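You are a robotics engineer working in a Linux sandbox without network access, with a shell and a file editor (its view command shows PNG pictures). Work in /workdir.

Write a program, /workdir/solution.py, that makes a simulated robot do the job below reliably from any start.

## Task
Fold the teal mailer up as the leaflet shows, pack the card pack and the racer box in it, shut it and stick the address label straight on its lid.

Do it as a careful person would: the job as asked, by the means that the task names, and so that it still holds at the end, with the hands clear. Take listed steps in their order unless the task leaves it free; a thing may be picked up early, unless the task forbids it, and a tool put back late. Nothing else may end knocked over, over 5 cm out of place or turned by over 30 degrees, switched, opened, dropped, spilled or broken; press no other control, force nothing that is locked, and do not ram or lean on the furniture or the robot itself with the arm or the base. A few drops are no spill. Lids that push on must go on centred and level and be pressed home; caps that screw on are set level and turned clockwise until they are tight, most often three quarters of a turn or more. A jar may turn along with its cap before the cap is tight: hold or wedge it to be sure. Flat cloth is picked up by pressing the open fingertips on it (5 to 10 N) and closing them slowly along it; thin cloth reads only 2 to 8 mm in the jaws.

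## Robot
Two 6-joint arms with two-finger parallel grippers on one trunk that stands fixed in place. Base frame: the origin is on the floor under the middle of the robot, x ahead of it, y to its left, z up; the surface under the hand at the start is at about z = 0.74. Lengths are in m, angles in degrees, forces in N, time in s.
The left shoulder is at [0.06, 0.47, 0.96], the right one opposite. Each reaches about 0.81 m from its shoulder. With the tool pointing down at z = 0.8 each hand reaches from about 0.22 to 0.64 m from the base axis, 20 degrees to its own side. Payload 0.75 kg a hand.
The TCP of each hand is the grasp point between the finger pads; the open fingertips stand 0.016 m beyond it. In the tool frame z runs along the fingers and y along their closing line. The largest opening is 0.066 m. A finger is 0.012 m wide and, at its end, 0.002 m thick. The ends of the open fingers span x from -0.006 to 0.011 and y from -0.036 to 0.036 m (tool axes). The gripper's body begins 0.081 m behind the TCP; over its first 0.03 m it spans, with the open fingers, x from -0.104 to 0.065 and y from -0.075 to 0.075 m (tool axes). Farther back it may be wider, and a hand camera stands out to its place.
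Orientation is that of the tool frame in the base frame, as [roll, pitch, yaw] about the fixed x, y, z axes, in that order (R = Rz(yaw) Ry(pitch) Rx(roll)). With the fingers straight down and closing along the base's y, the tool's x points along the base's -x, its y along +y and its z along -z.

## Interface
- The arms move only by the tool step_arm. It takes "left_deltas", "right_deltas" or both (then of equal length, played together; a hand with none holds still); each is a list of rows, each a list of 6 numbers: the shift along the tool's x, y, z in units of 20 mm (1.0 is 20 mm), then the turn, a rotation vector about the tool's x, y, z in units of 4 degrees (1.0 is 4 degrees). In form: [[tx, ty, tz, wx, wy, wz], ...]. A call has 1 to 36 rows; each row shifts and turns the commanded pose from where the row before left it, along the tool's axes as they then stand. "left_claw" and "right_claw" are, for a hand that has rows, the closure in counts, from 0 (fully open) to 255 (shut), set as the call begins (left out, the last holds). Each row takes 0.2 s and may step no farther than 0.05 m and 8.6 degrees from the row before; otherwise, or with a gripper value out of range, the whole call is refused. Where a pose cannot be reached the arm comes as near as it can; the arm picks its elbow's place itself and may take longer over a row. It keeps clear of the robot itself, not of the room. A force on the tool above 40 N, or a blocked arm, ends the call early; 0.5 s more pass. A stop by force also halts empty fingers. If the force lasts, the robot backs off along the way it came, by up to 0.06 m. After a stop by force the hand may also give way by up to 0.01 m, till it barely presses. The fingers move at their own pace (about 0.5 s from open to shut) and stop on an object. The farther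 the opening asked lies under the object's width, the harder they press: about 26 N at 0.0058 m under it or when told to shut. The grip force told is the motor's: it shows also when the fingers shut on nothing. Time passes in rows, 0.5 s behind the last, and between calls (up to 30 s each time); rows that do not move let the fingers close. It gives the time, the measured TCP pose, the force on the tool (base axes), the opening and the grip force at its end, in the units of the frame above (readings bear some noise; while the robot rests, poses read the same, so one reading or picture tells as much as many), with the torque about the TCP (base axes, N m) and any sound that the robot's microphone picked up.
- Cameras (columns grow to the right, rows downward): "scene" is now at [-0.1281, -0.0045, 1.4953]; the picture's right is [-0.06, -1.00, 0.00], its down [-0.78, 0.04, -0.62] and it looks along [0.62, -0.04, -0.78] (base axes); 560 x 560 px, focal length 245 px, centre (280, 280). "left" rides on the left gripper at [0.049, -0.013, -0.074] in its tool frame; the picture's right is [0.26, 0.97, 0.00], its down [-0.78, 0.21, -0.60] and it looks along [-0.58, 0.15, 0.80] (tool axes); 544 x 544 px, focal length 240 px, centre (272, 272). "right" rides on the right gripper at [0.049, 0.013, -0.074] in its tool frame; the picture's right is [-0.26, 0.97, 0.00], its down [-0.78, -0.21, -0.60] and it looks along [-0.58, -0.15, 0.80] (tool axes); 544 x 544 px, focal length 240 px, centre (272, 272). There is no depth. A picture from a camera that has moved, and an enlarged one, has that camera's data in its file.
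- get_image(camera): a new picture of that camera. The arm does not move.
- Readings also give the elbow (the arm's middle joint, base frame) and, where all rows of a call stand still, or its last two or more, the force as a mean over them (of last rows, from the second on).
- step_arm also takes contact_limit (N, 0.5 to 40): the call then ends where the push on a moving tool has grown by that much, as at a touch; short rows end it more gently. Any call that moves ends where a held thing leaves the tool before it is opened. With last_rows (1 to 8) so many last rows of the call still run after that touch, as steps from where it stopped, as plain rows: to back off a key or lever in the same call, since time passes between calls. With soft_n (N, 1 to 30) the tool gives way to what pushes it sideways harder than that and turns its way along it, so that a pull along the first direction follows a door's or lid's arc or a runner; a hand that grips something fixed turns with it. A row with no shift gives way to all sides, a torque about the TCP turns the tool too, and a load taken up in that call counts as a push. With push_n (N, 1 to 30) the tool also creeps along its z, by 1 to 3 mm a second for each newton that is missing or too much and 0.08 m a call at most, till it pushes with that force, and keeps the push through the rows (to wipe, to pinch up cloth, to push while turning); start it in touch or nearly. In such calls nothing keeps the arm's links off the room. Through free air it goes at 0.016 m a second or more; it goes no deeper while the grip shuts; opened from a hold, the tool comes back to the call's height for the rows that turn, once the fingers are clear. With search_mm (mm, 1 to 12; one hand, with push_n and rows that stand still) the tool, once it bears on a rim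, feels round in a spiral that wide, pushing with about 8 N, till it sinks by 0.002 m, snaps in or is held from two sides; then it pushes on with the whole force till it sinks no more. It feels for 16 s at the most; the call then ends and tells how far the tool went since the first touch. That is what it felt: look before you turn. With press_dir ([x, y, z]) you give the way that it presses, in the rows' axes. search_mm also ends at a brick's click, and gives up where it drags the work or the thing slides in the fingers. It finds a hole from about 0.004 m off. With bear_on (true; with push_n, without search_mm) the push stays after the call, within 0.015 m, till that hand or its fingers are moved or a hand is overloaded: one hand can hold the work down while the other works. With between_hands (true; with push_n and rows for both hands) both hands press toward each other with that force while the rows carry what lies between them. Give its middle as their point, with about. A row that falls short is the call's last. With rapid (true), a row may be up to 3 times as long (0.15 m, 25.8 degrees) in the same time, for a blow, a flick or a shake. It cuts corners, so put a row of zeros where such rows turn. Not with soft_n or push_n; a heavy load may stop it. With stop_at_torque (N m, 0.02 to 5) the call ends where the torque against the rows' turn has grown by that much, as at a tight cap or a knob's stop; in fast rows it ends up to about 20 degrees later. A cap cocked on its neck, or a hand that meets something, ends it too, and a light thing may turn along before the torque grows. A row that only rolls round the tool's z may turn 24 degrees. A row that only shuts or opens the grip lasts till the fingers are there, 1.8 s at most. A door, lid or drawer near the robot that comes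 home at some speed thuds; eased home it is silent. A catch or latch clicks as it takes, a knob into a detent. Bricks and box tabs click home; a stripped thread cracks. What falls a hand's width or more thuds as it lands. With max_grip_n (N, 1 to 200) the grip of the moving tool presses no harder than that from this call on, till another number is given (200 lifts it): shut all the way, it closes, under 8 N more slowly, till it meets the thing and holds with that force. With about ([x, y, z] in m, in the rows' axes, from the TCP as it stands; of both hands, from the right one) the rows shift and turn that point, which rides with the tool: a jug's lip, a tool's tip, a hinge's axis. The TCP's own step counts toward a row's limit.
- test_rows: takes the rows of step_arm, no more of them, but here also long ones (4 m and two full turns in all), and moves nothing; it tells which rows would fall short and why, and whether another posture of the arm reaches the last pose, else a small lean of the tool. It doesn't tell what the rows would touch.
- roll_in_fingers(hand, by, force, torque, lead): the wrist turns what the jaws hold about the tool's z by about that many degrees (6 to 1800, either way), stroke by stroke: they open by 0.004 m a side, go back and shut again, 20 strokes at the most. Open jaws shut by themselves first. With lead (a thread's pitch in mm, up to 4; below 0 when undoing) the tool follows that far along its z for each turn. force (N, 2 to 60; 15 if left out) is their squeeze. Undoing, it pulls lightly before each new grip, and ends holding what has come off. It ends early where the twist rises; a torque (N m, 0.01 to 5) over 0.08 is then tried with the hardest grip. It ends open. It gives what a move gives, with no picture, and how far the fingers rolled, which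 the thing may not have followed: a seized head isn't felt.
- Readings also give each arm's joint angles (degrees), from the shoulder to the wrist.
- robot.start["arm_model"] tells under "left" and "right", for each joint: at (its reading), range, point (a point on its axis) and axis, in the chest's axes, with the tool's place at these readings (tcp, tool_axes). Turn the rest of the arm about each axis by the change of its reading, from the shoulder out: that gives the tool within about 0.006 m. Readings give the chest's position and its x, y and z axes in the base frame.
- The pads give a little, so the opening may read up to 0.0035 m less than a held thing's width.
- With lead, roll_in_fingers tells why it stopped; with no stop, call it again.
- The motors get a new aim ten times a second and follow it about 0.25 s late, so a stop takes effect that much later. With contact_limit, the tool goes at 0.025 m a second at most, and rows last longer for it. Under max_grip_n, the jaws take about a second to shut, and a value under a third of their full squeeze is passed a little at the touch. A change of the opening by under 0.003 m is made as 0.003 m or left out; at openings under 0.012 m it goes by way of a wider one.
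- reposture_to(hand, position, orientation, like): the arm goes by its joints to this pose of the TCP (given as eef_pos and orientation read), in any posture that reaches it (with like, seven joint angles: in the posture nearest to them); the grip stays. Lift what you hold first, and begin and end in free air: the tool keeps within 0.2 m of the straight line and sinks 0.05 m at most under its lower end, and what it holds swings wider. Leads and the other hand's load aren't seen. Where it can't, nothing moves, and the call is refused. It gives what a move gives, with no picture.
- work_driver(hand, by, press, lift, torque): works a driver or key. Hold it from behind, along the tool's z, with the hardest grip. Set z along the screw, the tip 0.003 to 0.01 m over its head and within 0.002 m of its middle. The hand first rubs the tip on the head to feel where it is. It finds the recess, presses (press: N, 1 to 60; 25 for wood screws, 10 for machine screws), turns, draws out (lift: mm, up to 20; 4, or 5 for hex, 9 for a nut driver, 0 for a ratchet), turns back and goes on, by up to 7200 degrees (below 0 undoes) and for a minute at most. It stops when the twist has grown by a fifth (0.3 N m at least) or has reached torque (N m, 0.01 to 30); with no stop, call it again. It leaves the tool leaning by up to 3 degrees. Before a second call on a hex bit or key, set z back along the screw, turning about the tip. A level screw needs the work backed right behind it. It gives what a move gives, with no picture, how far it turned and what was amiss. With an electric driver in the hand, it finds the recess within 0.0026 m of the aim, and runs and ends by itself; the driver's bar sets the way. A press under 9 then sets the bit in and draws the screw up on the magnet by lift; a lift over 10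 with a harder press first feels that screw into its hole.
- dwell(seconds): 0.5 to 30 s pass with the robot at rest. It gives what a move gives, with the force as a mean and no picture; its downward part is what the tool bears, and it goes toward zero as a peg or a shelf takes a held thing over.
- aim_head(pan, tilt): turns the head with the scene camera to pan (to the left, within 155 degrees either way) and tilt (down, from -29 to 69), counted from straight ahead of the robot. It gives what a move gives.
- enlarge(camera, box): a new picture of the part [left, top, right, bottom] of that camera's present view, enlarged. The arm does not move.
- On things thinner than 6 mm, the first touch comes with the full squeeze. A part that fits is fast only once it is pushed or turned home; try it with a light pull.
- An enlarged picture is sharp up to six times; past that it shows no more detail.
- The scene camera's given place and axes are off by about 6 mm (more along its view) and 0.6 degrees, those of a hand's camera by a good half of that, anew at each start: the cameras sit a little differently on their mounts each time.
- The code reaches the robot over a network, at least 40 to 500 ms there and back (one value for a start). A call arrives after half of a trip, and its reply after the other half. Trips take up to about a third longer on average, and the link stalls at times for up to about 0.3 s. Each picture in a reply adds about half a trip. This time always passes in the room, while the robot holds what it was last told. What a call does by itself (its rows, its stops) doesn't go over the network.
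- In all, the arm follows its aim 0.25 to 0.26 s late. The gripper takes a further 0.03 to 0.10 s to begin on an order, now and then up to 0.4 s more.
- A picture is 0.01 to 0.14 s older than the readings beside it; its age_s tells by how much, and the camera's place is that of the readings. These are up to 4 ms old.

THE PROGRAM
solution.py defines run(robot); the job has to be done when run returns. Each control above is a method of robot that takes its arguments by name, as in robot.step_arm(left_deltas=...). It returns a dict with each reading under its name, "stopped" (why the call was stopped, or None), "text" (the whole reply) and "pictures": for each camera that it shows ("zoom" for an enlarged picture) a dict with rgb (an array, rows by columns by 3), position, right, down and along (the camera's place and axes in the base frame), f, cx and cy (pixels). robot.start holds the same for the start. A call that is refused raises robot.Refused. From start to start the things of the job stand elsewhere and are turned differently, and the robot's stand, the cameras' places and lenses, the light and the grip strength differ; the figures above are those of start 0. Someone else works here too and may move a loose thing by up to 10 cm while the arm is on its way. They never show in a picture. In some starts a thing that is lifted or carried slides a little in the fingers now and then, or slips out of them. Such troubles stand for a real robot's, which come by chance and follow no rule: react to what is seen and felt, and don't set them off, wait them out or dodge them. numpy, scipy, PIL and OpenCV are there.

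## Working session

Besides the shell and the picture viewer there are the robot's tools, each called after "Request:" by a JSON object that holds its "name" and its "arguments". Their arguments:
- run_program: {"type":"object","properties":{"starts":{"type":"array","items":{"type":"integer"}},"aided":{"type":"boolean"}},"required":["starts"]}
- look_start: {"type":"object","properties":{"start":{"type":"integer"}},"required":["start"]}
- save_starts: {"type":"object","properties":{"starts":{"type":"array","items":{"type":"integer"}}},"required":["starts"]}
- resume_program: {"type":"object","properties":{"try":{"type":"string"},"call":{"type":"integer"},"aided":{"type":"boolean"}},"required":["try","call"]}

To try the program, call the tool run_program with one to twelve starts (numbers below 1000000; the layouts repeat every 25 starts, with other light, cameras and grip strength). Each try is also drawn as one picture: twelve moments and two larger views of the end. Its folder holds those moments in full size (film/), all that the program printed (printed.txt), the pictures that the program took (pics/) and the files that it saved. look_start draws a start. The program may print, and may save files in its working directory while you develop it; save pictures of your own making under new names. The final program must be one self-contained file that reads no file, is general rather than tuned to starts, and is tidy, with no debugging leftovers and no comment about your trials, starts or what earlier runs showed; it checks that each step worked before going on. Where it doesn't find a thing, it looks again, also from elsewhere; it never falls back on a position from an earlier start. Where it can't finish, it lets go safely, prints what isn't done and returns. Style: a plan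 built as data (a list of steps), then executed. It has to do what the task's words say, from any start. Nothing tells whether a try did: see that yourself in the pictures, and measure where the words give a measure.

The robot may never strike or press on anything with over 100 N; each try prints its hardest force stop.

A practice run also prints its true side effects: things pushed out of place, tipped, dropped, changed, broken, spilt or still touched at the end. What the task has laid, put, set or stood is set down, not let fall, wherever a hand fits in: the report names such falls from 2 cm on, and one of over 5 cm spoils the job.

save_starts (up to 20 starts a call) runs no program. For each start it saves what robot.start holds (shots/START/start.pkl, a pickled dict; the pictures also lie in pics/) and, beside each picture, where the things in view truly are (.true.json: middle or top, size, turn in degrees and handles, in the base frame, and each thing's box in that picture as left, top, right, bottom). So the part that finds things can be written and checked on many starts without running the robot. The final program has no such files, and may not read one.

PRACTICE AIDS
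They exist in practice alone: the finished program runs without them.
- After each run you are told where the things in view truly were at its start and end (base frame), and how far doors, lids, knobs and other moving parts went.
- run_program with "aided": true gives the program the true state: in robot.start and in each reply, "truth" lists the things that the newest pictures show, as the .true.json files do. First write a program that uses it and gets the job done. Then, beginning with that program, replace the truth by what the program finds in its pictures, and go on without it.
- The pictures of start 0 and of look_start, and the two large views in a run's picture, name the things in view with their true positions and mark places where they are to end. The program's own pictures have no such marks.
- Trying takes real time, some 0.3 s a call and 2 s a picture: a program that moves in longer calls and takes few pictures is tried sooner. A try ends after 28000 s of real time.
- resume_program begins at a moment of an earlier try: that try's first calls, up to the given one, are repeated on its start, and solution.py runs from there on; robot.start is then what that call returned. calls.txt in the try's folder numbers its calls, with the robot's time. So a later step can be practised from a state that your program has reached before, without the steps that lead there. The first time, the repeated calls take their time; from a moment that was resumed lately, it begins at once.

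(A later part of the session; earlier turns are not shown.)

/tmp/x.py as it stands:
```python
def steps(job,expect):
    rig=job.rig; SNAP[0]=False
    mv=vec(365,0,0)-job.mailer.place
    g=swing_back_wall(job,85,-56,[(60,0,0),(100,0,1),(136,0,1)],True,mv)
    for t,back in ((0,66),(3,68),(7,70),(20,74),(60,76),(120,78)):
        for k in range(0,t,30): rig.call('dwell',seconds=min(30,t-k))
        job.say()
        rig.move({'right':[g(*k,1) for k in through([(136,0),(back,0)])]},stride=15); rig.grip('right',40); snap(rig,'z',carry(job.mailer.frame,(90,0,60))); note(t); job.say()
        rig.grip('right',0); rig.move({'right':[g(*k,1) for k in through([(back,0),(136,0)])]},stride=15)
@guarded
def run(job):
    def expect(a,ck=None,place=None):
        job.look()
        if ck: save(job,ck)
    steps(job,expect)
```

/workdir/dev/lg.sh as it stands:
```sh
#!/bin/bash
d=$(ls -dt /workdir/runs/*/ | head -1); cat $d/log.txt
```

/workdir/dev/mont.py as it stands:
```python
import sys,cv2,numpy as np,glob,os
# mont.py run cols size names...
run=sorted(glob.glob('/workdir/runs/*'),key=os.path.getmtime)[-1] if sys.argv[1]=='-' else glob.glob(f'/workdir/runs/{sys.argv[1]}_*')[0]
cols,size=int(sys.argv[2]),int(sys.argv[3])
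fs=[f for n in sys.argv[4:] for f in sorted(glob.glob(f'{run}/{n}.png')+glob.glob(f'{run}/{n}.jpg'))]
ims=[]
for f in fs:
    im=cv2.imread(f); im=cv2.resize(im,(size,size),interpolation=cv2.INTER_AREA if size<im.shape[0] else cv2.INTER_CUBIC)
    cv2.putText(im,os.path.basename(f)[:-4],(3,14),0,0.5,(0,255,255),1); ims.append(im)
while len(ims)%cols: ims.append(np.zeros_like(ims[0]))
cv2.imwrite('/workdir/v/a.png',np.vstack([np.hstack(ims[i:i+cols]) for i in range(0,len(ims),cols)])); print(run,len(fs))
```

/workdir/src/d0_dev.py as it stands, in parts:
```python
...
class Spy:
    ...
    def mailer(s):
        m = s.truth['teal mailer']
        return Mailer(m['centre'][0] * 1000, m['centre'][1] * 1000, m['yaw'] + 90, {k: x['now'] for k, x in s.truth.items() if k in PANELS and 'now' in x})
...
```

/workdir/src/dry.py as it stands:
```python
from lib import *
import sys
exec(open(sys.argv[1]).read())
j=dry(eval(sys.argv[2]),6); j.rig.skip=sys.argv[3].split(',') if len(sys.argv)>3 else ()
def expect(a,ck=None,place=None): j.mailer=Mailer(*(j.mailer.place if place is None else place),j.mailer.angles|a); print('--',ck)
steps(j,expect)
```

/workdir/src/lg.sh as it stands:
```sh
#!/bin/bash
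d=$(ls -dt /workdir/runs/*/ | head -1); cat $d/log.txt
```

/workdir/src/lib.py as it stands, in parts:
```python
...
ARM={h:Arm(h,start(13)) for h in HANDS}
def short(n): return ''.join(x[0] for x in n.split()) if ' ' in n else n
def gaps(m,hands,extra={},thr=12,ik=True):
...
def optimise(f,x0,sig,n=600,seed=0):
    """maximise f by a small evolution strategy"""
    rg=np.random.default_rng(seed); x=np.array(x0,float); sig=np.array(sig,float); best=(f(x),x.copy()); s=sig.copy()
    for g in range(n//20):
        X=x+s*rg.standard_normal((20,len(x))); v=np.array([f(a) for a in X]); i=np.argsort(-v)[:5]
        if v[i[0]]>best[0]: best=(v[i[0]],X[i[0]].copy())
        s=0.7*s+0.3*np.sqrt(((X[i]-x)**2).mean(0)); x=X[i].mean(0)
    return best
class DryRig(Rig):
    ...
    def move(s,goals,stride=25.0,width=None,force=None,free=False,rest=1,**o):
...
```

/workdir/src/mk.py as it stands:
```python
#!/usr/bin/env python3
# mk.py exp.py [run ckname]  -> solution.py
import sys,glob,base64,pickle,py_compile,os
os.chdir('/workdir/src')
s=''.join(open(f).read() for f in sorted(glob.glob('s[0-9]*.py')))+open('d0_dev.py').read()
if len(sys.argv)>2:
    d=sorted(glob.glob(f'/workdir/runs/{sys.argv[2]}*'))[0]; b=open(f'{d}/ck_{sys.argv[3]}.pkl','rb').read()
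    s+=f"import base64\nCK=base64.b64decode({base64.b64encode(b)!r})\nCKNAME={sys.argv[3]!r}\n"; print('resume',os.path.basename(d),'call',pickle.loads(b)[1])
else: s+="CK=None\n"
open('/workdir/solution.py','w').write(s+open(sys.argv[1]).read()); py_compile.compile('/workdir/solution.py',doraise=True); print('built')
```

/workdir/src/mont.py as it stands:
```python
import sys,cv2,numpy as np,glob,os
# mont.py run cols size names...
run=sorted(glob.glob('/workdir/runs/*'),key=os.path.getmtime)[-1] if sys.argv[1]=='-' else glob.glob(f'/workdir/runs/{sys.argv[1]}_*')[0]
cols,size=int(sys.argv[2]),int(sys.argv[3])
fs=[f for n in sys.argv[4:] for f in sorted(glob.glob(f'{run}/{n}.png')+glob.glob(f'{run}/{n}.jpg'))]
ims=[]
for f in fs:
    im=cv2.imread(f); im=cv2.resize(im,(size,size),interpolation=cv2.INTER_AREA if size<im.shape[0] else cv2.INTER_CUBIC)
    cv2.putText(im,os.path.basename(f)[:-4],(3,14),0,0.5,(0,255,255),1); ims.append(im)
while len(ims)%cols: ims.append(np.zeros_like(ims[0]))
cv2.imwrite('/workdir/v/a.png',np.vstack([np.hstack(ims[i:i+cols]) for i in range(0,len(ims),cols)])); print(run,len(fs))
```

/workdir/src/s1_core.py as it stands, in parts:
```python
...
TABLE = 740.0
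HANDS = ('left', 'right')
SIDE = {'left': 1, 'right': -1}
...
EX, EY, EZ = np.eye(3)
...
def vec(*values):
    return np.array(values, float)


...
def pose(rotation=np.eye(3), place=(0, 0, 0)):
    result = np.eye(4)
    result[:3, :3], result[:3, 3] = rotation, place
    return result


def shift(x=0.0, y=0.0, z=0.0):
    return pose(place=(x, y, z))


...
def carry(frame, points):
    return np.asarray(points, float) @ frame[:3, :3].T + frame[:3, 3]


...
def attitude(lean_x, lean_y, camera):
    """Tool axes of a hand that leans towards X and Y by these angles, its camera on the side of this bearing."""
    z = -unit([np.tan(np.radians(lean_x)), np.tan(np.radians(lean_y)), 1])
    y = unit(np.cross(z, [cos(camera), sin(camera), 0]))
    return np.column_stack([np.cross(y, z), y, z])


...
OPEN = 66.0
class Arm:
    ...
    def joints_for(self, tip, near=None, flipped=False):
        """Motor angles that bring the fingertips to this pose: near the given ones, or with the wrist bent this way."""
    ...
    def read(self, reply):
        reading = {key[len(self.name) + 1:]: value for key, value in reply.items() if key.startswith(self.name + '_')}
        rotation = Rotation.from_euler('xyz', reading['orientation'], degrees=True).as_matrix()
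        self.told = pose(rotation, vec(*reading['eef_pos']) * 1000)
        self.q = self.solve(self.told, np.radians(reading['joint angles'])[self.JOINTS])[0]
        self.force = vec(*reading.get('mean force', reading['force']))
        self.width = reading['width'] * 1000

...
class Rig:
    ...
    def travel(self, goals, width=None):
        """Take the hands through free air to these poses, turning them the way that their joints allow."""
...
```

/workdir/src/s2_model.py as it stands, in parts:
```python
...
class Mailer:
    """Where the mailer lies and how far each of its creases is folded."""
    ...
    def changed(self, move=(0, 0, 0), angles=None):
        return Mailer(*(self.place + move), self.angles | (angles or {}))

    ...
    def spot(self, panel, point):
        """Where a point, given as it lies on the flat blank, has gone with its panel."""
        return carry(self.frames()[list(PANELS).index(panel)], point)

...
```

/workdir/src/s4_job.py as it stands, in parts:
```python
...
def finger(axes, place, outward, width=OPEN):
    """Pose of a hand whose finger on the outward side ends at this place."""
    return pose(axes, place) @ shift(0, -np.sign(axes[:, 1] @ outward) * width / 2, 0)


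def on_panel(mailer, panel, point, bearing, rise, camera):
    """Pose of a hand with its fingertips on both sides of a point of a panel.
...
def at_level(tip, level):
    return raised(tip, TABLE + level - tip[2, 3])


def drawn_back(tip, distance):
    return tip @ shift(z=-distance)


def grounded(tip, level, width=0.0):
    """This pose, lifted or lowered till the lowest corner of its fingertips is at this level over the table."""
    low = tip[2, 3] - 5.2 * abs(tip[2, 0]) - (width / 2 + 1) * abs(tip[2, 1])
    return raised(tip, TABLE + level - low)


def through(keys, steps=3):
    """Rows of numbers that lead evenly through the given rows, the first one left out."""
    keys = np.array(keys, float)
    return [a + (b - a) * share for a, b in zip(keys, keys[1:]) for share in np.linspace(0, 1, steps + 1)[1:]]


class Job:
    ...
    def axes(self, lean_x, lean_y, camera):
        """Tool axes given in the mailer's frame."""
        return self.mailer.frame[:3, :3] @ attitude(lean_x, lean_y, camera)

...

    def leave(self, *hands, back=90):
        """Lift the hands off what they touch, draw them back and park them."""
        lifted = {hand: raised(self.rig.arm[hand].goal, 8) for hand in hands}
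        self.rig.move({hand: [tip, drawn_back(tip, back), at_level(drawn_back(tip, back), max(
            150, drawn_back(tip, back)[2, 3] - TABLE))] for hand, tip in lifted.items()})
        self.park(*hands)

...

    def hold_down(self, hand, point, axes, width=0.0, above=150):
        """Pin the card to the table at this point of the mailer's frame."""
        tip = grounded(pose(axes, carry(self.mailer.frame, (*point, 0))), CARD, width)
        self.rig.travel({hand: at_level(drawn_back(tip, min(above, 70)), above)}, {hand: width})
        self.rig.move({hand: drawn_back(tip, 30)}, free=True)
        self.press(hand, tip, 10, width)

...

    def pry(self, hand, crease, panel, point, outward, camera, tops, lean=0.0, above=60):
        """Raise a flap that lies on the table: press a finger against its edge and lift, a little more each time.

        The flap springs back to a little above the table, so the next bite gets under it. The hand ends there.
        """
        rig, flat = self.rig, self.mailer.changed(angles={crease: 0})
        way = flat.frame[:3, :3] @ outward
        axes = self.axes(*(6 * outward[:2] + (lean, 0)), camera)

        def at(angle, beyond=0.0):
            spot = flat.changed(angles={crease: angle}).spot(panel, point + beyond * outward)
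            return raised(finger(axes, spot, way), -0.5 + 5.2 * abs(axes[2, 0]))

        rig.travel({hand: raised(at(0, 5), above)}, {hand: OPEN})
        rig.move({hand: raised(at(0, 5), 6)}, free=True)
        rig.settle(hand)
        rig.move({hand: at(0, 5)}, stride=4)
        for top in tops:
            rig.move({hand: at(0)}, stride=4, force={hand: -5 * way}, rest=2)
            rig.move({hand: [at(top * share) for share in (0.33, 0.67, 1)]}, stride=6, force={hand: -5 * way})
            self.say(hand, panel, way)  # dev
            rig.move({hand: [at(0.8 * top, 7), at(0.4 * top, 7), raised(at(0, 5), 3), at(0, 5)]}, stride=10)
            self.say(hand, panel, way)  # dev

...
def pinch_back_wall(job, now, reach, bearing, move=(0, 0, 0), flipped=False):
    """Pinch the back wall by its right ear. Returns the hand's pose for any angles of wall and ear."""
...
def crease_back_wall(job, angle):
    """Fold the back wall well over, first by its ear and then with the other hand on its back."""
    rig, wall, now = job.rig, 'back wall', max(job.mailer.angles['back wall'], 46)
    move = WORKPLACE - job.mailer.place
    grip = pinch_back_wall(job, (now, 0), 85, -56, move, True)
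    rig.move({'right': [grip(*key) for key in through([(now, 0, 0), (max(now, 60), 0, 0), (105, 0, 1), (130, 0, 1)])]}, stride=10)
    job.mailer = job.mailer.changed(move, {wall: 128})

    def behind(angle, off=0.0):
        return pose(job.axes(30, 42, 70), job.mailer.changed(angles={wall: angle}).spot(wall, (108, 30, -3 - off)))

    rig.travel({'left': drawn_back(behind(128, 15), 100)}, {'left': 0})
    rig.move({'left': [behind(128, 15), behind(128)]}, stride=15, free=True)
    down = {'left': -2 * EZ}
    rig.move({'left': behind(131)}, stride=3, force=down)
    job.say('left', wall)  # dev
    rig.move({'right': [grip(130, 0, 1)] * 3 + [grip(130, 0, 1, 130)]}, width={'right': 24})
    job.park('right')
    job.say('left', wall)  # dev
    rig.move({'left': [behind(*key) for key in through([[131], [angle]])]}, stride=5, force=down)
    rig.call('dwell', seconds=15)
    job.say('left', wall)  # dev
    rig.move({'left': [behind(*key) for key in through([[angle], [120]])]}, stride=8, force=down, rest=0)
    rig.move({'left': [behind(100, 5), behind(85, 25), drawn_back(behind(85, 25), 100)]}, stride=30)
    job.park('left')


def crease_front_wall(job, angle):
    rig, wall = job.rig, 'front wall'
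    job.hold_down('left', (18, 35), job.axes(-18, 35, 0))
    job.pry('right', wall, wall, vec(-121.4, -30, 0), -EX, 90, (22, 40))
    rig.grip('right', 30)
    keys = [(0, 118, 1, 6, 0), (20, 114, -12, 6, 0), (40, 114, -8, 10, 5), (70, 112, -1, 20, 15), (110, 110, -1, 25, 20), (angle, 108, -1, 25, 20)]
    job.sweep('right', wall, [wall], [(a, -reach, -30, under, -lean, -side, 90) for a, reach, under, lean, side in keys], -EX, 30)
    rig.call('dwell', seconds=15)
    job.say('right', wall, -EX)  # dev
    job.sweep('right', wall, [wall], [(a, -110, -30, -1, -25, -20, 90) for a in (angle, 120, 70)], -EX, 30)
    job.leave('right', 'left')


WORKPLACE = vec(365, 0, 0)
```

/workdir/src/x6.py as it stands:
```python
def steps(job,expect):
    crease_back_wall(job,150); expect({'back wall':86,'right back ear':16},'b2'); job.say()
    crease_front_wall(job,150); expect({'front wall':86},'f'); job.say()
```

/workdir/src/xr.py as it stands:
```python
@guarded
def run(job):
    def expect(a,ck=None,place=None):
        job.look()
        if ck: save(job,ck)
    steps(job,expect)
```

```bash
cd /workdir/src; cat > o6.py <<'E'
from lib import *
for h in HANDS:
  a=ARM[h]; s=SIDE[h]
  for lx,ly in ((-18,35),(0,20),(0,0)):
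    o=[]
    for cam in range(-180,180,30):
        try: o.append(f"{cam}:{np.degrees(a.joints_for(pose(attitude(lx,s*ly,cam),(383,35*s,760))))[[3,5]].round()}")
        except Setback: o.append(f'{cam}:x')
    print(h,lx,ly,' '.join(o))
E
python3 o6.py
```

```text
left -18 35 -180:[ 76. -19.] -150:[78.  3.] -120:[80. 27.] -90:[82. 55.] -60:[83. 91.] -30:[ 82. 127.] 0:[ 81. 157.] 30:x 60:[  77. -150.] 90:[  75. -117.] 120:[ 74. -80.] 150:[ 75. -46.]
left 0 20 -180:[21. 33.] -150:[21. 62.] -120:[21. 91.] -90:[ 21. 123.] -60:[ 21. 155.] -30:x 0:[  21. -146.] 30:[  21. -117.] 60:[ 21. -87.] 90:[ 20. -56.] 120:[ 21. -24.] 150:[21.  5.]
left 0 0 -180:[ 0. 53.] -150:[ 0. 83.] -120:[  0. 113.] -90:[  0. 143.] -60:[ -0. 173.] -30:[  -0. -156.] 0:[  -0. -126.] 30:[ -0. -96.] 60:[ -0. -66.] 90:[ -0. -36.] 120:[-0. -7.] 150:[ 0. 23.]
right -18 35 -180:[ 77. -19.] -150:[ 75. -46.] -120:[ 74. -80.] -90:[  75. -118.] -60:[  77. -150.] -30:x 0:[ 81. 157.] 30:[ 83. 127.] 60:[83. 91.] 90:[82. 55.] 120:[80. 26.] 150:[78.  3.]
right 0 20 -180:[21. 33.] -150:[21.  5.] -120:[ 21. -24.] -90:[ 21. -56.] -60:[ 21. -87.] -30:[  21. -117.] 0:[  21. -146.] 30:x 60:[ 21. 155.] 90:[ 21. 123.] 120:[21. 91.] 150:[21. 62.]
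right 0 0 -180:[ 0. 53.] -150:[ 0. 23.] -120:[-0. -7.] -90:[ -0. -36.] -60:[ -0. -66.] -30:[ -0. -96.] 0:[  -0. -126.] 30:[  -0. -156.] 60:[  0. 173.] 90:[  0. 143.] 120:[  0. 113.] 150:[ 0. 83.]
```

```bash
cd /workdir/src; sed -i 's/job.axes(-18, 35, 0))/job.axes(-18, 35, -30))/' s4_job.py
python3 dry.py x6.py "Mailer(303,0,0,{'back wall':38})" rbe,floor,bw,lid,rw,fw
```

```text
7 r.d405-rw=0
10 l.f--lw=0 l.rail-lw=3
-- b2Traceback (most recent call last):
  File "/workdir/src/dry.py", line 6, in <module>
    steps(j,expect)
    ~~~~~^^^^^^^^^^
  File "<string>", line 3, in steps
  File "/workdir/src/s4_job.py", line 205, in crease_front_wall
    job.hold_down('left', (18, 35), job.axes(-18, 35, -30))
    ~~~~~~~~~~~~~^^^^^^^^^^^^^^^^^^^^^^^^^^^^^^^^^^^^^^^^^^
  File "/workdir/src/s4_job.py", line 82, in hold_down
    self.rig.travel({hand: at_level(drawn_back(tip, min(above, 70)), above)}, {hand: width})
    ~~~~~~~~~~~~~~~^^^^^^^^^^^^^^^^^^^^^^^^^^^^^^^^^^^^^^^^^^^^^^^^^^^^^^^^^^^^^^^^^^^^^^^^^
  File "/workdir/src/s1_core.py", line 323, in travel
    ends = {hand: (self.arm[hand].q, self.arm[hand].joints_for(goal, flipped=self.arm[hand].flipped))
                                     ~~~~~~~~~~~~~~~~~~~~~~~~~^^^^^^^^^^^^^^^^^^^^^^^^^^^^^^^^^^^^^^
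  File "/workdir/src/s1_core.py", line 190, in joints_for
    raise Setback(f'the {self.name} hand cannot reach {tip[:3, 3].round()}')
lib.Setback: the left hand cannot reach [365.  74. 890.]
```

```bash
cd /workdir/src; python3 - <<'E'
s=open('s4_job.py').read()
s=s.replace("job.axes(-18, 35, -30))","job.axes(-18, 35, -55))")
s=s.replace("self.rig.travel({hand: at_level(drawn_back(tip, min(above, 70)), above)}, {hand: width})","self.rig.travel({hand: drawn_back(tip, 130)}, {hand: width})").replace(", width=0.0, above=150):",", width=0.0):").replace(", above=60)\n    job.pry",")\n    job.pry")
s=s.replace("""[tip, drawn_back(tip, back), at_level(drawn_back(tip, back), max(
            150, drawn_back(tip, back)[2, 3] - TABLE))] for""","[tip, drawn_back(tip, back)] for").replace("*hands, back=90","*hands, back=130")
open('s4_job.py','w').write(s)
E
python3 dry.py x6.py "Mailer(303,0,0,{'back wall':38})" rbe,floor,bw,lid,rw,fw
```

```text
7 r.d405-rw=0
10 l.f--lw=0 l.rail-lw=3
-- b2
15 l.rail-lw=5
16 l.rail-lw=0
17 l.rail-lw=0
18 l.rail-lw=0
19 l.rail-lw=0 l.rail-r.cube=16
20 l.rail-lw=0 l.rail-r.cube=16
21 l.rail-lw=0 l.rail-r.cube=13
22 l.rail-lw=0 l.rail-r.cube=11
23 l.rail-lw=0 l.rail-r.cube=16
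24 l.rail-lw=0 l.rail-r.cube=13
25 l.rail-lw=0 l.rail-r.cube=12
26 l.rail-lw=0 l.rail-r.cube=16Traceback (most recent call last):
  File "/workdir/src/dry.py", line 6, in <module>
    steps(j,expect)
    ~~~~~^^^^^^^^^^
  File "<string>", line 3, in steps
  File "/workdir/src/s4_job.py", line 208, in crease_front_wall
    job.sweep('right', wall, [wall], [(a, -reach, -30, under, -lean, -side, 90) for a, reach, under, lean, side in keys], -EX, 30)
    ~~~~~~~~~^^^^^^^^^^^^^^^^^^^^^^^^^^^^^^^^^^^^^^^^^^^^^^^^^^^^^^^^^^^^^^^^^^^^^^^^^^^^^^^^^^^^^^^^^^^^^^^^^^^^^^^^^^^^^^^^^^^^^
  File "/workdir/src/s4_job.py", line 132, in sweep
    self.rig.move({hand: way}, **{'stride': 12} | options)
    ~~~~~~~~~~~~~^^^^^^^^^^^^^^^^^^^^^^^^^^^^^^^^^^^^^^^^^
  File "/workdir/src/lib.py", line 81, in move
    a=s.arm[h]; q=a.joints_for(ways[h][i],a.q); j=np.degrees(np.abs(q-a.q).max()); a.q=q; a.goal=ways[h][i]
                  ~~~~~~~~~~~~^^^^^^^^^^^^^^^^
  File "/workdir/src/s1_core.py", line 190, in joints_for
    raise Setback(f'the {self.name} hand cannot reach {tip[:3, 3].round()}')
lib.Setback: the right hand cannot reach [314. -30. 801.]
```

```bash
cd /workdir/src; cat >> lib.py <<'E'
def judge(states,skip=(),extra={},show=False):
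    """worst clearance over successive states, with joint continuity"""
    q={}; out=[]
    for m,H in states:
        g=gaps(m,H,extra,thr=60,ik=False)
        g={k:v-15*('-r.' in k) for k,v in g.items() if not any(k[2]=='f' and k.endswith('-'+x) for x in skip)}
        for h,(G,w) in H.items():
            a=ARM[h]
            try:
                q[h]=a.joints_for(G,q.get(h)); mg=np.degrees(np.minimum(q[h]-a.limits[:,0],a.limits[:,1]-q[h])); g[f'{h[0]}.IK{mg.argmin()}']=round(mg.min()); g[h[0]+'.sing']=round(abs(np.degrees(q[h][4])))
                a.joints_for(shift(12,-12*SIDE[h],0)@G,q[h])
            except Setback: g[h[0]+'.IK']=-40
        k=min(g,key=g.get); out.append((g[k],k))
    if show: print(out)
    v=np.array([v for v,k in out]); return v.min()+0.02*np.minimum(v,25).sum()
def best(f,x0s,sig,skip,n=240,cost=lambda x:0,extra={}):
    for x0 in x0s:
        b=optimise(lambda x:judge(f(x),skip,extra)-cost(x),x0,sig,n); print(np.round(b[1]),end=' '); judge(f(b[1]),skip,extra,True)
E
cat > o5.py <<'E'
from lib import *
m=Mailer(365,0,0,{'back wall':88}); W='front wall'
def f(x):
    hold=grounded(pose(attitude(*x[2:5]),carry(m.frame,(x[0],x[1],0))),3); S=[]
    for th,sh in ((0,0),(45,.3),(110,.8),(160,1)):
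        mm=m.changed(angles={W:th}); w=66 if th<50 else 30
        S.append((mm,{'left':(hold,0),'right':(finger(attitude(-6+sh*x[6],sh*x[7],-90),mm.spot(W,(-121 if th==0 else -110,x[5],-1)),-EX,w),w)}))
    return [(m,{'left':(drawn_back(hold,130),0)})]+S
best(f,[(15,35,-25,35,180,-40,-20,-20),(15,45,-25,35,-110,-40,-20,-20)],(5,10,6,6,25,10,6,6),('floor','fw'),cost=lambda x:max(0,x[1]-65)+max(0,-60-x[5])+max(0,x[3]-38))
E
time python3 o5.py
```

```text
[ 21.  31. -15.  25. 171. -34. -14. -21.] [(26, 'l.sing'), (0, 'l.d405-lid'), (0, 'l.d405-lid'), (0, 'l.d405-lid'), (0, 'l.d405-lid')]
[   4.   40.  -14.   24. -112.  -43.  -33.   -9.] [(25, 'l.sing'), (3, 'l.rail-lid'), (3, 'l.rail-lid'), (3, 'l.f+-lfe'), (3, 'l.rail-lid')]
real	0m26.495s
user	0m26.402s
sys	0m0.207s
```

```bash
cd /workdir/src; cat > x7.py <<'E'
def steps(job,expect):
    rig=job.rig
    grip=pinch_back_wall(job,(46,0),95,-70,(0,0,0),True)
    rig.move({'right':[grip(*k) for k in through([(46,0),(100,0)])]},stride=10); job.mailer=job.mailer.changed(angles={'back wall':98})
    P=lambda a,off=0: pose(job.axes(-25,40,170),job.mailer.changed(angles={'lid':a}).spot('lid',(215,40,6+off)))
    rig.travel({'left':drawn_back(P(0,20),60)},{'left':0}); rig.move({'left':P(0,20)})
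    for a in (-10,-25,-45):
        rig.move({'left':P(a)},stride=8); job.say('left','lid')
    rig.move({'left':P(0,20)},stride=8); job.say('left','lid')
E
python3 dry.py x7.py "Mailer(303,0,0,{'back wall':38})" rbe,floor,bw,lid,rw,fw; cat x7.py xr.py > /tmp/x.py; python3 mk.py /tmp/x.py 038 b1
```

```text
2 r.rail-table=-8
3 r.rail-table=1
6 l.f+-tf=0 l.f--tf=0
7 l.f+-tf=0 l.f+-lw=4 l.f--tf=0
8 l.f--tf=3 l.rail-tf=3 l.cube-tf=0
9 l.f+-tf=0 l.f--tf=0 l.rail-tf=0 l.cube-tf=0 l.f+-lw=0
resume 038_start13 call 98
built
```

Request:
{"name": "resume_program", "arguments": {"try": "038_start13", "call": 98, "aided": true}}

```text
start 13: the program ran to its end; ended at 228 s after 17 calls; force stops 0; side effects: order box right back ear is still touched; picture: runs/041_start13/film.png
truly, at the start (base frame, m): teal mailer middle [0.348, 0.0, 0.741], turned -90.0 degrees; card pack middle [0.345, 0.323, 0.758], turned -6.0 degrees; teal mailer inside top [0.352, 0.0, 0.743], turned -90.0 degrees; racer box middle [0.365, 0.452, 0.76], turned -13.0 degrees; address label middle [0.278, -0.348, 0.815], turned -99.0 degrees; teal mailer right outer wall middle [0.347, -0.126, 0.741], turned to -0.0 degrees (shut 90.0, open 0.0); teal mailer left inner wall middle [0.348, 0.197, 0.741], turned to 0.0 degrees (shut 90.0, open 0.0); teal mailer right wall top middle [0.347, -0.162, 0.741], turned to 0.0 degrees (shut 90.0, open 0.0); teal mailer right front ear middle [0.26, -0.115, 0.741], turned to -0.0 degrees (shut 90.0, open 0.0); teal mailer left wall top middle [0.348, 0.162, 0.741], turned to 0.0 degrees (shut 90.0, open 0.0); teal mailer right back ear middle [0.435, -0.115, 0.741], turned to 0.0 degrees (shut 90.0, open 0.0); teal mailer right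 inner wall middle [0.347, -0.197, 0.741], turned to 0.0 degrees (shut 90.0, open 0.0); teal mailer left outer wall middle [0.348, 0.126, 0.741], turned to -0.0 degrees (shut 90.0, open 0.0); teal mailer front wall middle [0.259, 0.0, 0.741], turned to 0.0 degrees (shut 90.0, open 0.0); teal mailer back wall middle [0.437, 0.0, 0.741], turned to -0.0 degrees (shut 90.0, open 0.0); teal mailer left back ear middle [0.436, 0.115, 0.741], turned to 0.0 degrees (shut 90.0, open 0.0)
truly, at the end (base frame, m): teal mailer middle [0.352, 0.025, 0.748], turned -114.0 degrees; card pack middle [0.345, 0.323, 0.758], turned -6.0 degrees; teal mailer inside top [0.355, 0.024, 0.75], turned -114.0 degrees; racer box middle [0.365, 0.452, 0.76], turned -13.0 degrees; address label middle [0.278, -0.348, 0.815], turned -99.0 degrees; teal mailer right back ear middle [0.363, -0.105, 0.772], turned to -26.3 degrees (shut 90.0, open 0.0); teal mailer right lid wing middle [0.343, -0.096, 0.859], turned to 0.0 degrees (shut 90.0, open 0.0); teal mailer right outer wall middle [0.3, -0.09, 0.741], turned to 4.1 degrees (shut 90.0, open 0.0); teal mailer tuck flap middle [0.374, -0.001, 0.95], turned to 0.0 degrees (shut 90.0, open 0.0); teal mailer right wall top middle [0.286, -0.122, 0.741], turned to 0.0 degrees (shut 90.0, open 0.0); teal mailer lid middle [0.386, 0.001, 0.867], turned to -1.1 degrees (shut 90.0, open 0.0); teal mailer back wall middle [0.398, 0.002, 0.78], turned to 97.9 degrees (shut 90.0, open 0.0); teal mailer right inner wall middle [0.272, -0.155, 0.742], turned to -0.0 degrees (shut 90.0, open 0.0); teal mailer left lid wing middle [0.429, 0.097, 0.875], turned to 0.0 degrees (shut 90.0, open 0.0); teal mailer right front ear middle [0.225, -0.044, 0.742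], turned to 3.8 degrees (shut 90.0, open 0.0); teal mailer front wall middle [0.271, 0.061, 0.749], turned to 0.8 degrees (shut 90.0, open 0.0)
truly, parts that move: teal mailer right outer wall turns from 90 (shut) to 0 (open) degrees: -0 at the start, -0 to 4.1 on the way, 4.1 at the end; teal mailer left inner wall turns from 90 (shut) to 0 (open) degrees: 0 at the start, 0 to 0 on the way, -0 at the end; teal mailer right wall top turns from 90 (shut) to 0 (open) degrees: 0 at the start, 0 to 0 on the way, 0 at the end; teal mailer right front ear turns from 90 (shut) to 0 (open) degrees: -0 at the start, -0 to 3.8 on the way, 3.8 at the end; teal mailer left wall top turns from 90 (shut) to 0 (open) degrees: 0 at the start, 0 to 0 on the way, -0 at the end; teal mailer right back ear turns from 90 (shut) to 0 (open) degrees: 0 at the start, -26.3 to 16.6 on the way, -26.3 at the end; teal mailer right inner wall turns from 90 (shut) to 0 (open) degrees: 0 at the start, 0 to 0 on the way, -0 at the end; teal mailer left outer wall turns from 90 (shut) to 0 (open) degrees: -0 at the start, -0 to -0 on the way, -0 at the end
```

```bash
cd /workdir/src; ./lg.sh | cut -c1-170;  python3 mont.py - 5 300 's*'
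```

```text
s00 bw=45 l=1 fw=1 at [304.   3.   3.] tip [108.1 -99.3   1.5] F [-7. -6.  9.] w 1.9
s01 rbe=-4 l=-4 row=1 bw=99 rfe=1 at [313.  13.  -2.] tip [216.5  29.3   9.7] F [-6.  5.  1.] w 0.0
s02 rbe=-15 l=-4 row=2 bw=98 rfe=2 at [331.  21. -13.] tip [213.7  30.5   8.8] F [-8.  7.  1.] w 0.0
s03 rbe=-26 l=-4 row=4 bw=98 rfe=4 at [352.  25. -24.] tip [199.3  38.7   8.5] F [-5.  4.  3.] w 0.0
s04 rbe=-26 row=4 l=-1 bw=98 rfe=4 fw=1 at [352.  25. -24.] tip [221.4  -1.6  81.1] F [ 6. -9. -3.] w 0.0
/workdir/runs/041_start13 5
```

```bash
cd /workdir/src; python3 - <<'E'
s=open('s4_job.py').read()
s=s.replace("job.hold_down('left', (18, 35), job.axes(-18, 35, -55))","job.hold_down('left', (-5, 185), job.axes(0, 15, -90), OPEN)")
s=s.replace("vec(-121.4, -30, 0), -EX, 90,","vec(-121.4, 25, 0), -EX, -90,")
s=s.replace("(a, -reach, -30, under, -lean, -side, 90)","(a, -reach, 25, under, -lean, -side, -90)").replace("(a, -110, -30, -1, -25, -20, 90)","(a, -110, 25, -1, -30, -12, -90)")
s=s.replace("(70, 112, -1, 20, 15), (110, 110, -1, 25, 20), (angle, 108, -1, 25, 20)","(70, 112, -1, 20, 10), (110, 110, -1, 30, 12), (angle, 108, -1, 30, 12)")
open('s4_job.py','w').write(s)
E
python3 dry.py x6.py "Mailer(303,0,0,{'back wall':38})" rbe,floor,bw,lid,rw,fw,liw;  cat x6.py xr.py > /tmp/x.py; python3 mk.py /tmp/x.py 038 b1
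```

```text
7 r.d405-rw=0
10 l.f--lw=0 l.rail-lw=3
-- b2
27 r.rail-platform=2
-- f
resume 038_start13 call 98
built
```

Request:
{"name": "resume_program", "arguments": {"try": "038_start13", "call": 98, "aided": true}}

```text
start 13: the program ran to its end; ended at 280 s after 33 calls; force stops 0; side effects: order box left inner is still touched; picture: runs/042_start13/film.png
truly, at the start (base frame, m): teal mailer middle [0.348, 0.0, 0.741], turned -90.0 degrees; card pack middle [0.345, 0.323, 0.758], turned -6.0 degrees; teal mailer inside top [0.352, 0.0, 0.743], turned -90.0 degrees; racer box middle [0.365, 0.452, 0.76], turned -13.0 degrees; address label middle [0.278, -0.348, 0.815], turned -99.0 degrees; teal mailer right outer wall middle [0.347, -0.126, 0.741], turned to -0.0 degrees (shut 90.0, open 0.0); teal mailer left inner wall middle [0.348, 0.197, 0.741], turned to 0.0 degrees (shut 90.0, open 0.0); teal mailer right wall top middle [0.347, -0.162, 0.741], turned to 0.0 degrees (shut 90.0, open 0.0); teal mailer right front ear middle [0.26, -0.115, 0.741], turned to -0.0 degrees (shut 90.0, open 0.0); teal mailer left wall top middle [0.348, 0.162, 0.741], turned to 0.0 degrees (shut 90.0, open 0.0); teal mailer right back ear middle [0.435, -0.115, 0.741], turned to 0.0 degrees (shut 90.0, open 0.0); teal mailer right inner wall middle [0.347, -0.197, 0.741], turned to 0.0 degrees (shut 90.0, open 0.0); teal mailer left outer wall middle [0.348, 0.126, 0.741], turned to -0.0 degrees (shut 90.0, open 0.0); teal mailer front wall middle [0.259, 0.0, 0.741], turned to 0.0 degrees (shut 90.0, open 0.0); teal mailer back wall middle [0.437, 0.0, 0.741], turned to -0.0 degrees (shut 90.0, open 0.0); teal mailer left back ear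 middle [0.436, 0.115, 0.741], turned to 0.0 degrees (shut 90.0, open 0.0)
truly, at the end (base frame, m): teal mailer middle [0.344, -0.062, 0.742], turned -83.0 degrees; card pack middle [0.345, 0.323, 0.758], turned -6.0 degrees; teal mailer inside top [0.347, -0.061, 0.743], turned -83.0 degrees; racer box middle [0.365, 0.452, 0.76], turned -13.0 degrees; address label middle [0.278, -0.348, 0.815], turned -99.0 degrees; teal mailer left inner wall middle [0.319, 0.134, 0.741], turned to 0.1 degrees (shut 90.0, open 0.0); teal mailer left wall top middle [0.323, 0.099, 0.741], turned to -0.1 degrees (shut 90.0, open 0.0); teal mailer front wall middle [0.255, -0.073, 0.742], turned to 0.9 degrees (shut 90.0, open 0.0); teal mailer left outer wall middle [0.328, 0.063, 0.741], turned to -0.0 degrees (shut 90.0, open 0.0); teal mailer left front ear middle [0.242, 0.042, 0.743], turned to 1.3 degrees (shut 90.0, open 0.0); teal mailer left back ear middle [0.394, 0.061, 0.771], turned to 0.0 degrees (shut 90.0, open 0.0); teal mailer right front ear middle [0.271, -0.187, 0.742], turned to 1.1 degrees (shut 90.0, open 0.0); teal mailer back wall middle [0.409, -0.054, 0.773], turned to 72.8 degrees (shut 90.0, open 0.0); teal mailer left lid wing middle [0.42, 0.055, 0.857], turned to 1.5 degrees (shut 90.0, open 0.0); teal mailer right outer wall middle [0.359, -0.187, 0.742], turned to 0.2 degrees (shut 90.0, open 0.0); teal mailer lid middle [0.434, -0.05, 0.856], turned to 1.1 degrees (shut 90.0, open 0.0)
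truly, parts that move: teal mailer right outer wall turns from 90 (shut) to 0 (open) degrees: -0 at the start, -0.1 to 0.5 on the way, 0.2 at the end; teal mailer left inner wall turns from 90 (shut) to 0 (open) degrees: 0 at the start, 0 to 0.4 on the way, 0.1 at the end; teal mailer right wall top turns from 90 (shut) to 0 (open) degrees: 0 at the start, 0 to 0.2 on the way, 0 at the end; teal mailer right front ear turns from 90 (shut) to 0 (open) degrees: -0 at the start, -0 to 1.1 on the way, 1.1 at the end; teal mailer left wall top turns from 90 (shut) to 0 (open) degrees: 0 at the start, -0.1 to 0.5 on the way, -0.1 at the end; teal mailer right back ear turns from 90 (shut) to 0 (open) degrees: 0 at the start, 0 to 16.9 on the way, 16.9 at the end; teal mailer right inner wall turns from 90 (shut) to 0 (open) degrees: 0 at the start, 0 to 0.1 on the way, 0 at the end; teal mailer left outer wall turns from 90 (shut) to 0 (open) degrees: -0 at the start, -0 to 0.6 on the way, -0 at the end
```

```bash
cd /workdir/src; ./lg.sh | cut -c1-170;  python3 mont.py - 5 300 's*'
```

```text
s00 rbe=1 bw=46 at [303.   2.   2.] tip [104.2 -83.2   1.5] F [-9. -5.  5.] w 2.3
s01 bw=130 at [365.   0.   0.] tip [106.7  30.9  -3. ] F [ 14. -11.  -4.] w 0.0
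s02 lw=2 bw=83 low=1 l=1 lfe=1 fw=1 rbe=17 at [336. -61.   9.] tip [99.  83.3 -5.4] F [ 7. -5. -4.] w 0.0
s03 lw=2 bw=81 l=1 lfe=1 fw=1 rbe=17 at [327. -61.  11.] tip [80.6 83.2 -5.9] F [ 1. -0.  3.] w 0.0
== checkpoint b2 call 121 t 261.2
s04 rw=1 rbe=17 rfe=1 lw=2 at [344. -62.   7.] tip [ -43.9 -251.4  253.6] F [ 2.  1. -1.] w 23.9
NOTE 131 right hand out of reach, approached as far as the arm can : row 3 (row 3: the arm would meet the robot's body; short by 0.01 m and 0.0 degrees)
(job,150); expect({'front wall':86},'f'); job.say()
  File "solution.py", line 873, in crease_front_wall
    job.pry('right', wall, wall, vec(-121.4, 25, 0), -EX, -90, (22, 40))
  File "solution.py", line 781, in pry
    rig.move({hand: raised(at(0, 5), 6)}, free=True)
  File "solution.py", line 288, in move
    self.play({hand: way + way[-1:] * rest for hand, way in commands.items()}, width or {}, options)
  File "solution.py", line 308, in play
    raise Setback(f'a move was stopped: {trouble}')
<run_path>.Setback: a move was stopped: right hand out of reach, approached as far as the arm can
/workdir/runs/042_start13 5
```

View /workdir/v/a.png

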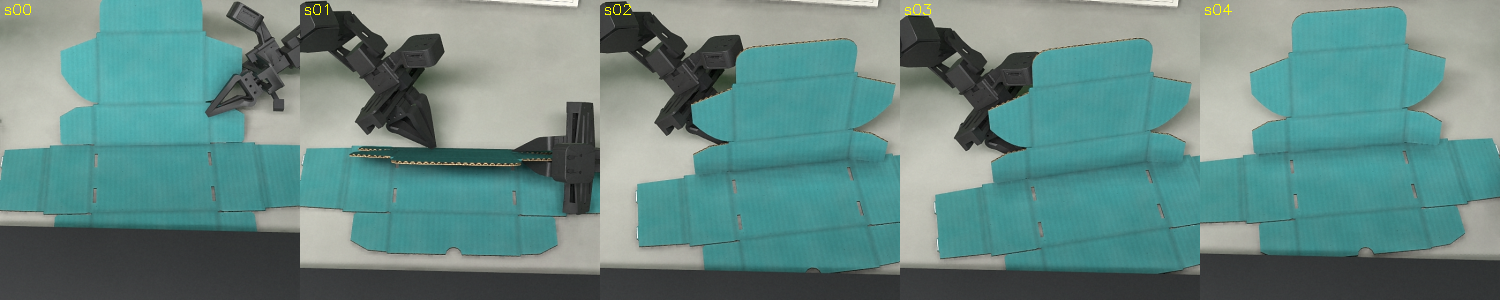

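```bash
cd /workdir/src; python3 - <<'E'
s=open('s4_job.py').read()
s=s.replace("""    rig.move({'left': behind(131)}, stride=3, force=down)
    job.say('left', wall)  # dev
    rig.move({'right': [grip(130, 0, 1)] * 3 + [grip(130, 0, 1, 130)]}, width={'right': 24})
""","""    rig.move({'left': behind(134, -3)}, stride=3, force=down)
    job.say('left', wall)  # dev
    rig.grip('right', 34)
    job.say('left', wall)  # dev
    rig.move({'right': grip(130, 0, 1, 130)})
    job.say('left', wall)  # dev
""").replace("[behind(*key) for key in through([[131], [angle]])]","[behind(*key, -3) for key in through([[134], [angle]])]").replace("[behind(*key) for key in through([[angle], [120]])]","[behind(*key, -3) for key in through([[angle], [120]])]").replace("vec(365, 0, 0)","vec(378, 0, 0)")
open('s4_job.py','w').write(s)
E
python3 dry.py x6.py "Mailer(303,0,0,{'back wall':38})" rbe,floor,bw,lid,rw,fw,liw;  cat x6.py xr.py > /tmp/x.py; python3 mk.py /tmp/x.py 038 b1
```

```text
10 l.f--lw=0 l.rail-lw=0 l.f--lbe=3
11 l.f--lw=4
12 l.IK1=5
-- b2
-- f
resume 038_start13 call 98
built
```

```bash
cd /workdir/src; sed -i 's/\[behind(100, 5), behind(85, 25), drawn_back(behind(85, 25), 100)\]/[behind(100, 5), shift(15, 30, 20) @ behind(100, 5), shift(30, 130, 70) @ behind(100, 5)]/' s4_job.py
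python3 dry.py x6.py "Mailer(303,0,0,{'back wall':38})" rbe,floor,bw,lid,rw,fw,liw;  cat x6.py xr.py > /tmp/x.py; python3 mk.py /tmp/x.py 038 b1
```

```text
10 l.f--lw=0 l.rail-lw=0 l.f--lbe=3
11 l.f--lw=4
-- b2
-- f
resume 038_start13 call 98
built
```

Request:
{"name": "resume_program", "arguments": {"try": "038_start13", "call": 98, "aided": true}}

```text
start 13: the program ran to its end; ended at 271 s after 29 calls; force stops 0; side effects: none; picture: runs/043_start13/film.png
truly, at the start (base frame, m): teal mailer middle [0.348, 0.0, 0.741], turned -90.0 degrees; card pack middle [0.345, 0.323, 0.758], turned -6.0 degrees; teal mailer inside top [0.352, 0.0, 0.743], turned -90.0 degrees; racer box middle [0.365, 0.452, 0.76], turned -13.0 degrees; address label middle [0.278, -0.348, 0.815], turned -99.0 degrees; teal mailer right outer wall middle [0.347, -0.126, 0.741], turned to -0.0 degrees (shut 90.0, open 0.0); teal mailer left inner wall middle [0.348, 0.197, 0.741], turned to 0.0 degrees (shut 90.0, open 0.0); teal mailer right wall top middle [0.347, -0.162, 0.741], turned to 0.0 degrees (shut 90.0, open 0.0); teal mailer right front ear middle [0.26, -0.115, 0.741], turned to -0.0 degrees (shut 90.0, open 0.0); teal mailer left wall top middle [0.348, 0.162, 0.741], turned to 0.0 degrees (shut 90.0, open 0.0); teal mailer right back ear middle [0.435, -0.115, 0.741], turned to 0.0 degrees (shut 90.0, open 0.0); teal mailer right inner wall middle [0.347, -0.197, 0.741], turned to 0.0 degrees (shut 90.0, open 0.0); teal mailer left outer wall middle [0.348, 0.126, 0.741], turned to -0.0 degrees (shut 90.0, open 0.0); teal mailer front wall middle [0.259, 0.0, 0.741], turned to 0.0 degrees (shut 90.0, open 0.0); teal mailer back wall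 middle [0.437, 0.0, 0.741], turned to -0.0 degrees (shut 90.0, open 0.0); teal mailer left back ear middle [0.436, 0.115, 0.741], turned to 0.0 degrees (shut 90.0, open 0.0)
truly, at the end (base frame, m): teal mailer middle [0.317, -0.012, 0.742], turned -65.0 degrees; card pack middle [0.345, 0.323, 0.758], turned -6.0 degrees; teal mailer inside top [0.321, -0.01, 0.743], turned -65.0 degrees; racer box middle [0.365, 0.452, 0.76], turned -13.0 degrees; address label middle [0.278, -0.348, 0.815], turned -99.0 degrees; teal mailer left inner wall middle [0.235, 0.167, 0.742], turned to 0.0 degrees (shut 90.0, open 0.0); teal mailer left wall top middle [0.249, 0.135, 0.741], turned to 0.0 degrees (shut 90.0, open 0.0); teal mailer left outer wall middle [0.264, 0.102, 0.742], turned to -0.0 degrees (shut 90.0, open 0.0); teal mailer left back ear middle [0.328, 0.12, 0.771], turned to 0.0 degrees (shut 90.0, open 0.0); teal mailer left lid wing middle [0.353, 0.121, 0.857], turned to 1.5 degrees (shut 90.0, open 0.0); teal mailer left front ear middle [0.19, 0.055, 0.742], turned to 0.6 degrees (shut 90.0, open 0.0); teal mailer back wall middle [0.377, 0.016, 0.773], turned to 73.7 degrees (shut 90.0, open 0.0); label feeder middle [0.319, -0.355, 0.777], turned -99.0 degrees; teal mailer lid middle [0.398, 0.025, 0.857], turned to 1.1 degrees (shut 90.0, open 0.0); teal mailer front wall middle [0.237, -0.049, 0.742], turned to 0.7 degrees (shut 90.0, open 0.0); teal mailer tuck flap middle [0.418, 0.035, 0.938], turned to -0.0 degrees (shut 90.0, open 0.0)
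truly, parts that move: teal mailer right outer wall turns from 90 (shut) to 0 (open) degrees: -0 at the start, -0.1 to 0.5 on the way, 0 at the end; teal mailer left inner wall turns from 90 (shut) to 0 (open) degrees: 0 at the start, 0 to 0 on the way, 0 at the end; teal mailer right wall top turns from 90 (shut) to 0 (open) degrees: 0 at the start, 0 to 0.1 on the way, 0.1 at the end; teal mailer right front ear turns from 90 (shut) to 0 (open) degrees: -0 at the start, -0 to 0.4 on the way, 0.4 at the end; teal mailer left wall top turns from 90 (shut) to 0 (open) degrees: 0 at the start, 0 to 0 on the way, 0 at the end; teal mailer right back ear turns from 90 (shut) to 0 (open) degrees: 0 at the start, 0 to 16.9 on the way, 16.9 at the end; teal mailer right inner wall turns from 90 (shut) to 0 (open) degrees: 0 at the start, 0 to 0 on the way, 0 at the end; teal mailer left outer wall turns from 90 (shut) to 0 (open) degrees: -0 at the start, -0 to -0 on the way, -0 at the end
```

```bash
cd /workdir/src; ./lg.sh | cut -c1-170;  python3 mont.py - 5 300 's*'
```

```text
s00 rbe=1 bw=46 at [303.   2.   2.] tip [104.2 -83.2   1.5] F [-9. -5.  5.] w 2.3
s01 bw=130 at [378.   0.   0.] tip [106.8  31.6  -2.2] F [ 14. -10.  -2.] w 0.0
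s02 bw=131 at [377.   1.   0.] tip [106.2  30.7  -2.8] F [12. -8. -2.] w 0.0
s03 bw=98 l=1 lw=2 rbe=15 at [345.  -2.  10.] tip [95.6 22.8 -9.3] F [10. -7. -3.] w 0.0
s04 bw=82 l=1 lw=2 rbe=17 fw=1 at [325.  -7.  20.] tip [ 99.8  10.2 -20.7] F [ 5. -4. -2.] w 0.0
s05 bw=79 l=1 lw=2 rbe=17 fw=1 at [318. -11.  25.] tip [ 80.6  10.1 -20.1] F [1. 0. 3.] w 0.0
== checkpoint b2 call 124 t 263.0
s06 lw=2 at [317. -12.  25.] tip [-128.1 -309.1  252. ] F [-2. -1.  0.] w 34.2
NOTE 127 left hand out of reach, approached as far as the arm can : row 3 (row 3: the arm would meet the robot's body; short by 0.017 m and 1.0 degrees)
ob,150); expect({'front wall':86},'f'); job.say()
  File "solution.py", line 875, in crease_front_wall
    job.hold_down('left', (-5, 185), job.axes(0, 15, -90), OPEN)
  File "solution.py", line 750, in hold_down
    self.rig.move({hand: drawn_back(tip, 30)}, free=True)
  File "solution.py", line 288, in move
    self.play({hand: way + way[-1:] * rest for hand, way in commands.items()}, width or {}, options)
  File "solution.py", line 308, in play
    raise Setback(f'a move was stopped: {trouble}')
<run_path>.Setback: a move was stopped: left hand out of reach, approached as far as the arm can
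/workdir/runs/043_start13 7
```

View /workdir/v/a.png

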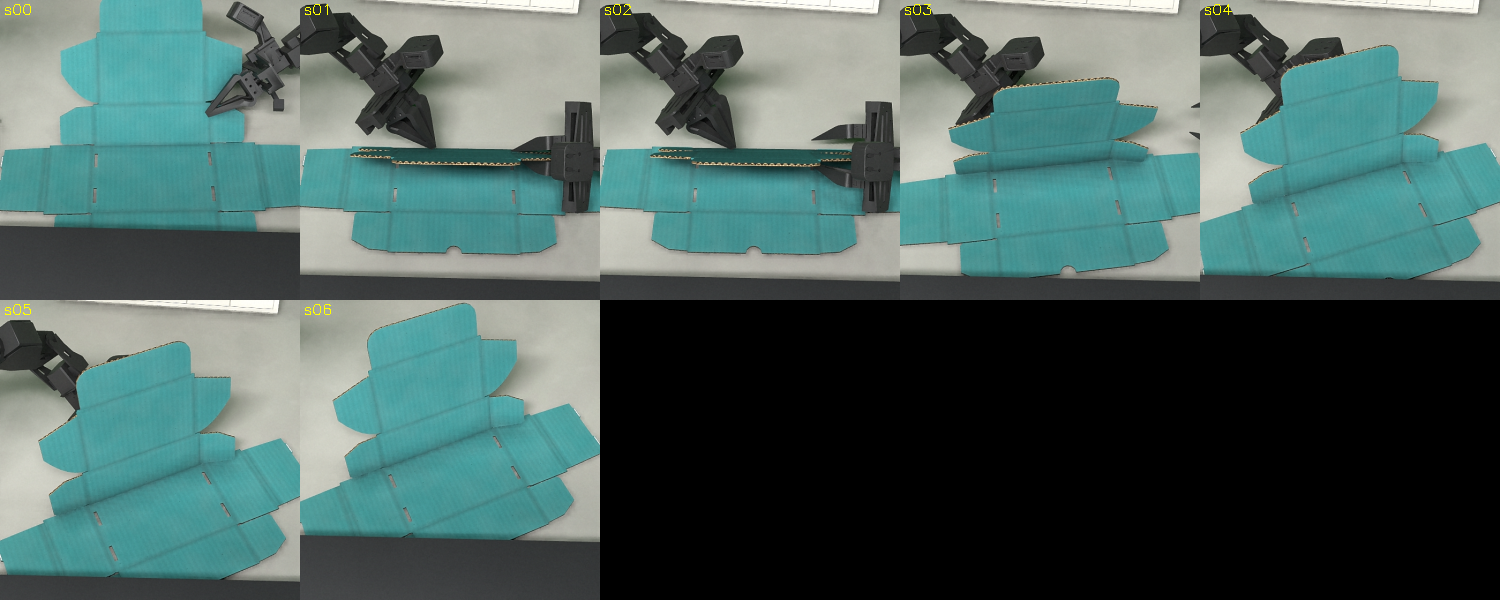

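```bash
cd /workdir/src; cat > o4.py <<'E'
from lib import *
h='right'; a=ARM[h]; W='back wall'; E='right back ear'
for x0 in (300,378):
 for psi in (60,68):
  m=Mailer(x0,0,0); print(x0,psi); q=None
  for th,al in ((0,50),(0,42),(20,45),(45,28),(75,0),(110,-5),(130,-15),(145,-25),(155,-32),(162,-38))[::-1]:
        if x0>300 and th<70: continue
        mm=m.changed(angles={W:th,E:al}); G=on_panel(mm,E,(103,-110,1.5),-psi,0,-1)
        try: q=a.joints_for(G,q,flipped=True); o=np.degrees(q).round()[3:]
        except Setback: o=None
        g=gaps(mm,{h:(G,3)},ik=False,thr=10)
        print(th,al,o,{k:v for k,v in g.items() if not k.endswith(short(E)) or k[2]!='f'})
E
python3 o4.py
```

```text
300 60
162 -38 [-23. -32. -83.] {'r.d405-platform': 0}
155 -32 [-33. -36. -69.] {'r.d405-platform': 5}
145 -25 [-44. -41. -52.] {}
130 -15 [-52. -46. -31.] {}
110 -5 [-61. -49.  -4.] {}
75 0 [-89. -56.  51.] {}
45 28 [-98. -44. 101.] {}
20 45 [-125.  -54.  154.] {}
0 42 [-124.  -75.  164.] {'r.rail-table': 8}
0 50 [-131.  -74.  174.] {}
300 68
162 -38 [-46. -34. -66.] {'r.d405-platform': 5}
155 -32 [-52. -40. -57.] {}
145 -25 [-58. -47. -44.] {}
130 -15 [-61. -55. -29.] {}
110 -5 [-63. -59.  -6.] {}
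75 0 [-81. -63.  42.] {}
45 28 [-80. -44.  85.] {}
20 45 [-117.  -44.  146.] {}
0 42 [-120.  -65.  159.] {}
0 50 [-128.  -63.  170.] {}
378 60
162 -38 [-45. -27. -68.] {}
155 -32 [-54. -32. -54.] {}
145 -25 [-63. -38. -37.] {}
130 -15 [-69. -44. -17.] {}
110 -5 [-76. -48.  10.] {}
75 0 [-100.  -59.   63.] {}
378 68
162 -38 [-68. -32. -50.] {}
155 -32 [-71. -39. -42.] {}
145 -25 [-75. -46. -30.] {}
130 -15 [-75. -53. -16.] {}
110 -5 [-75. -58.   6.] {}
75 0 [-90. -64.  54.] {}
```

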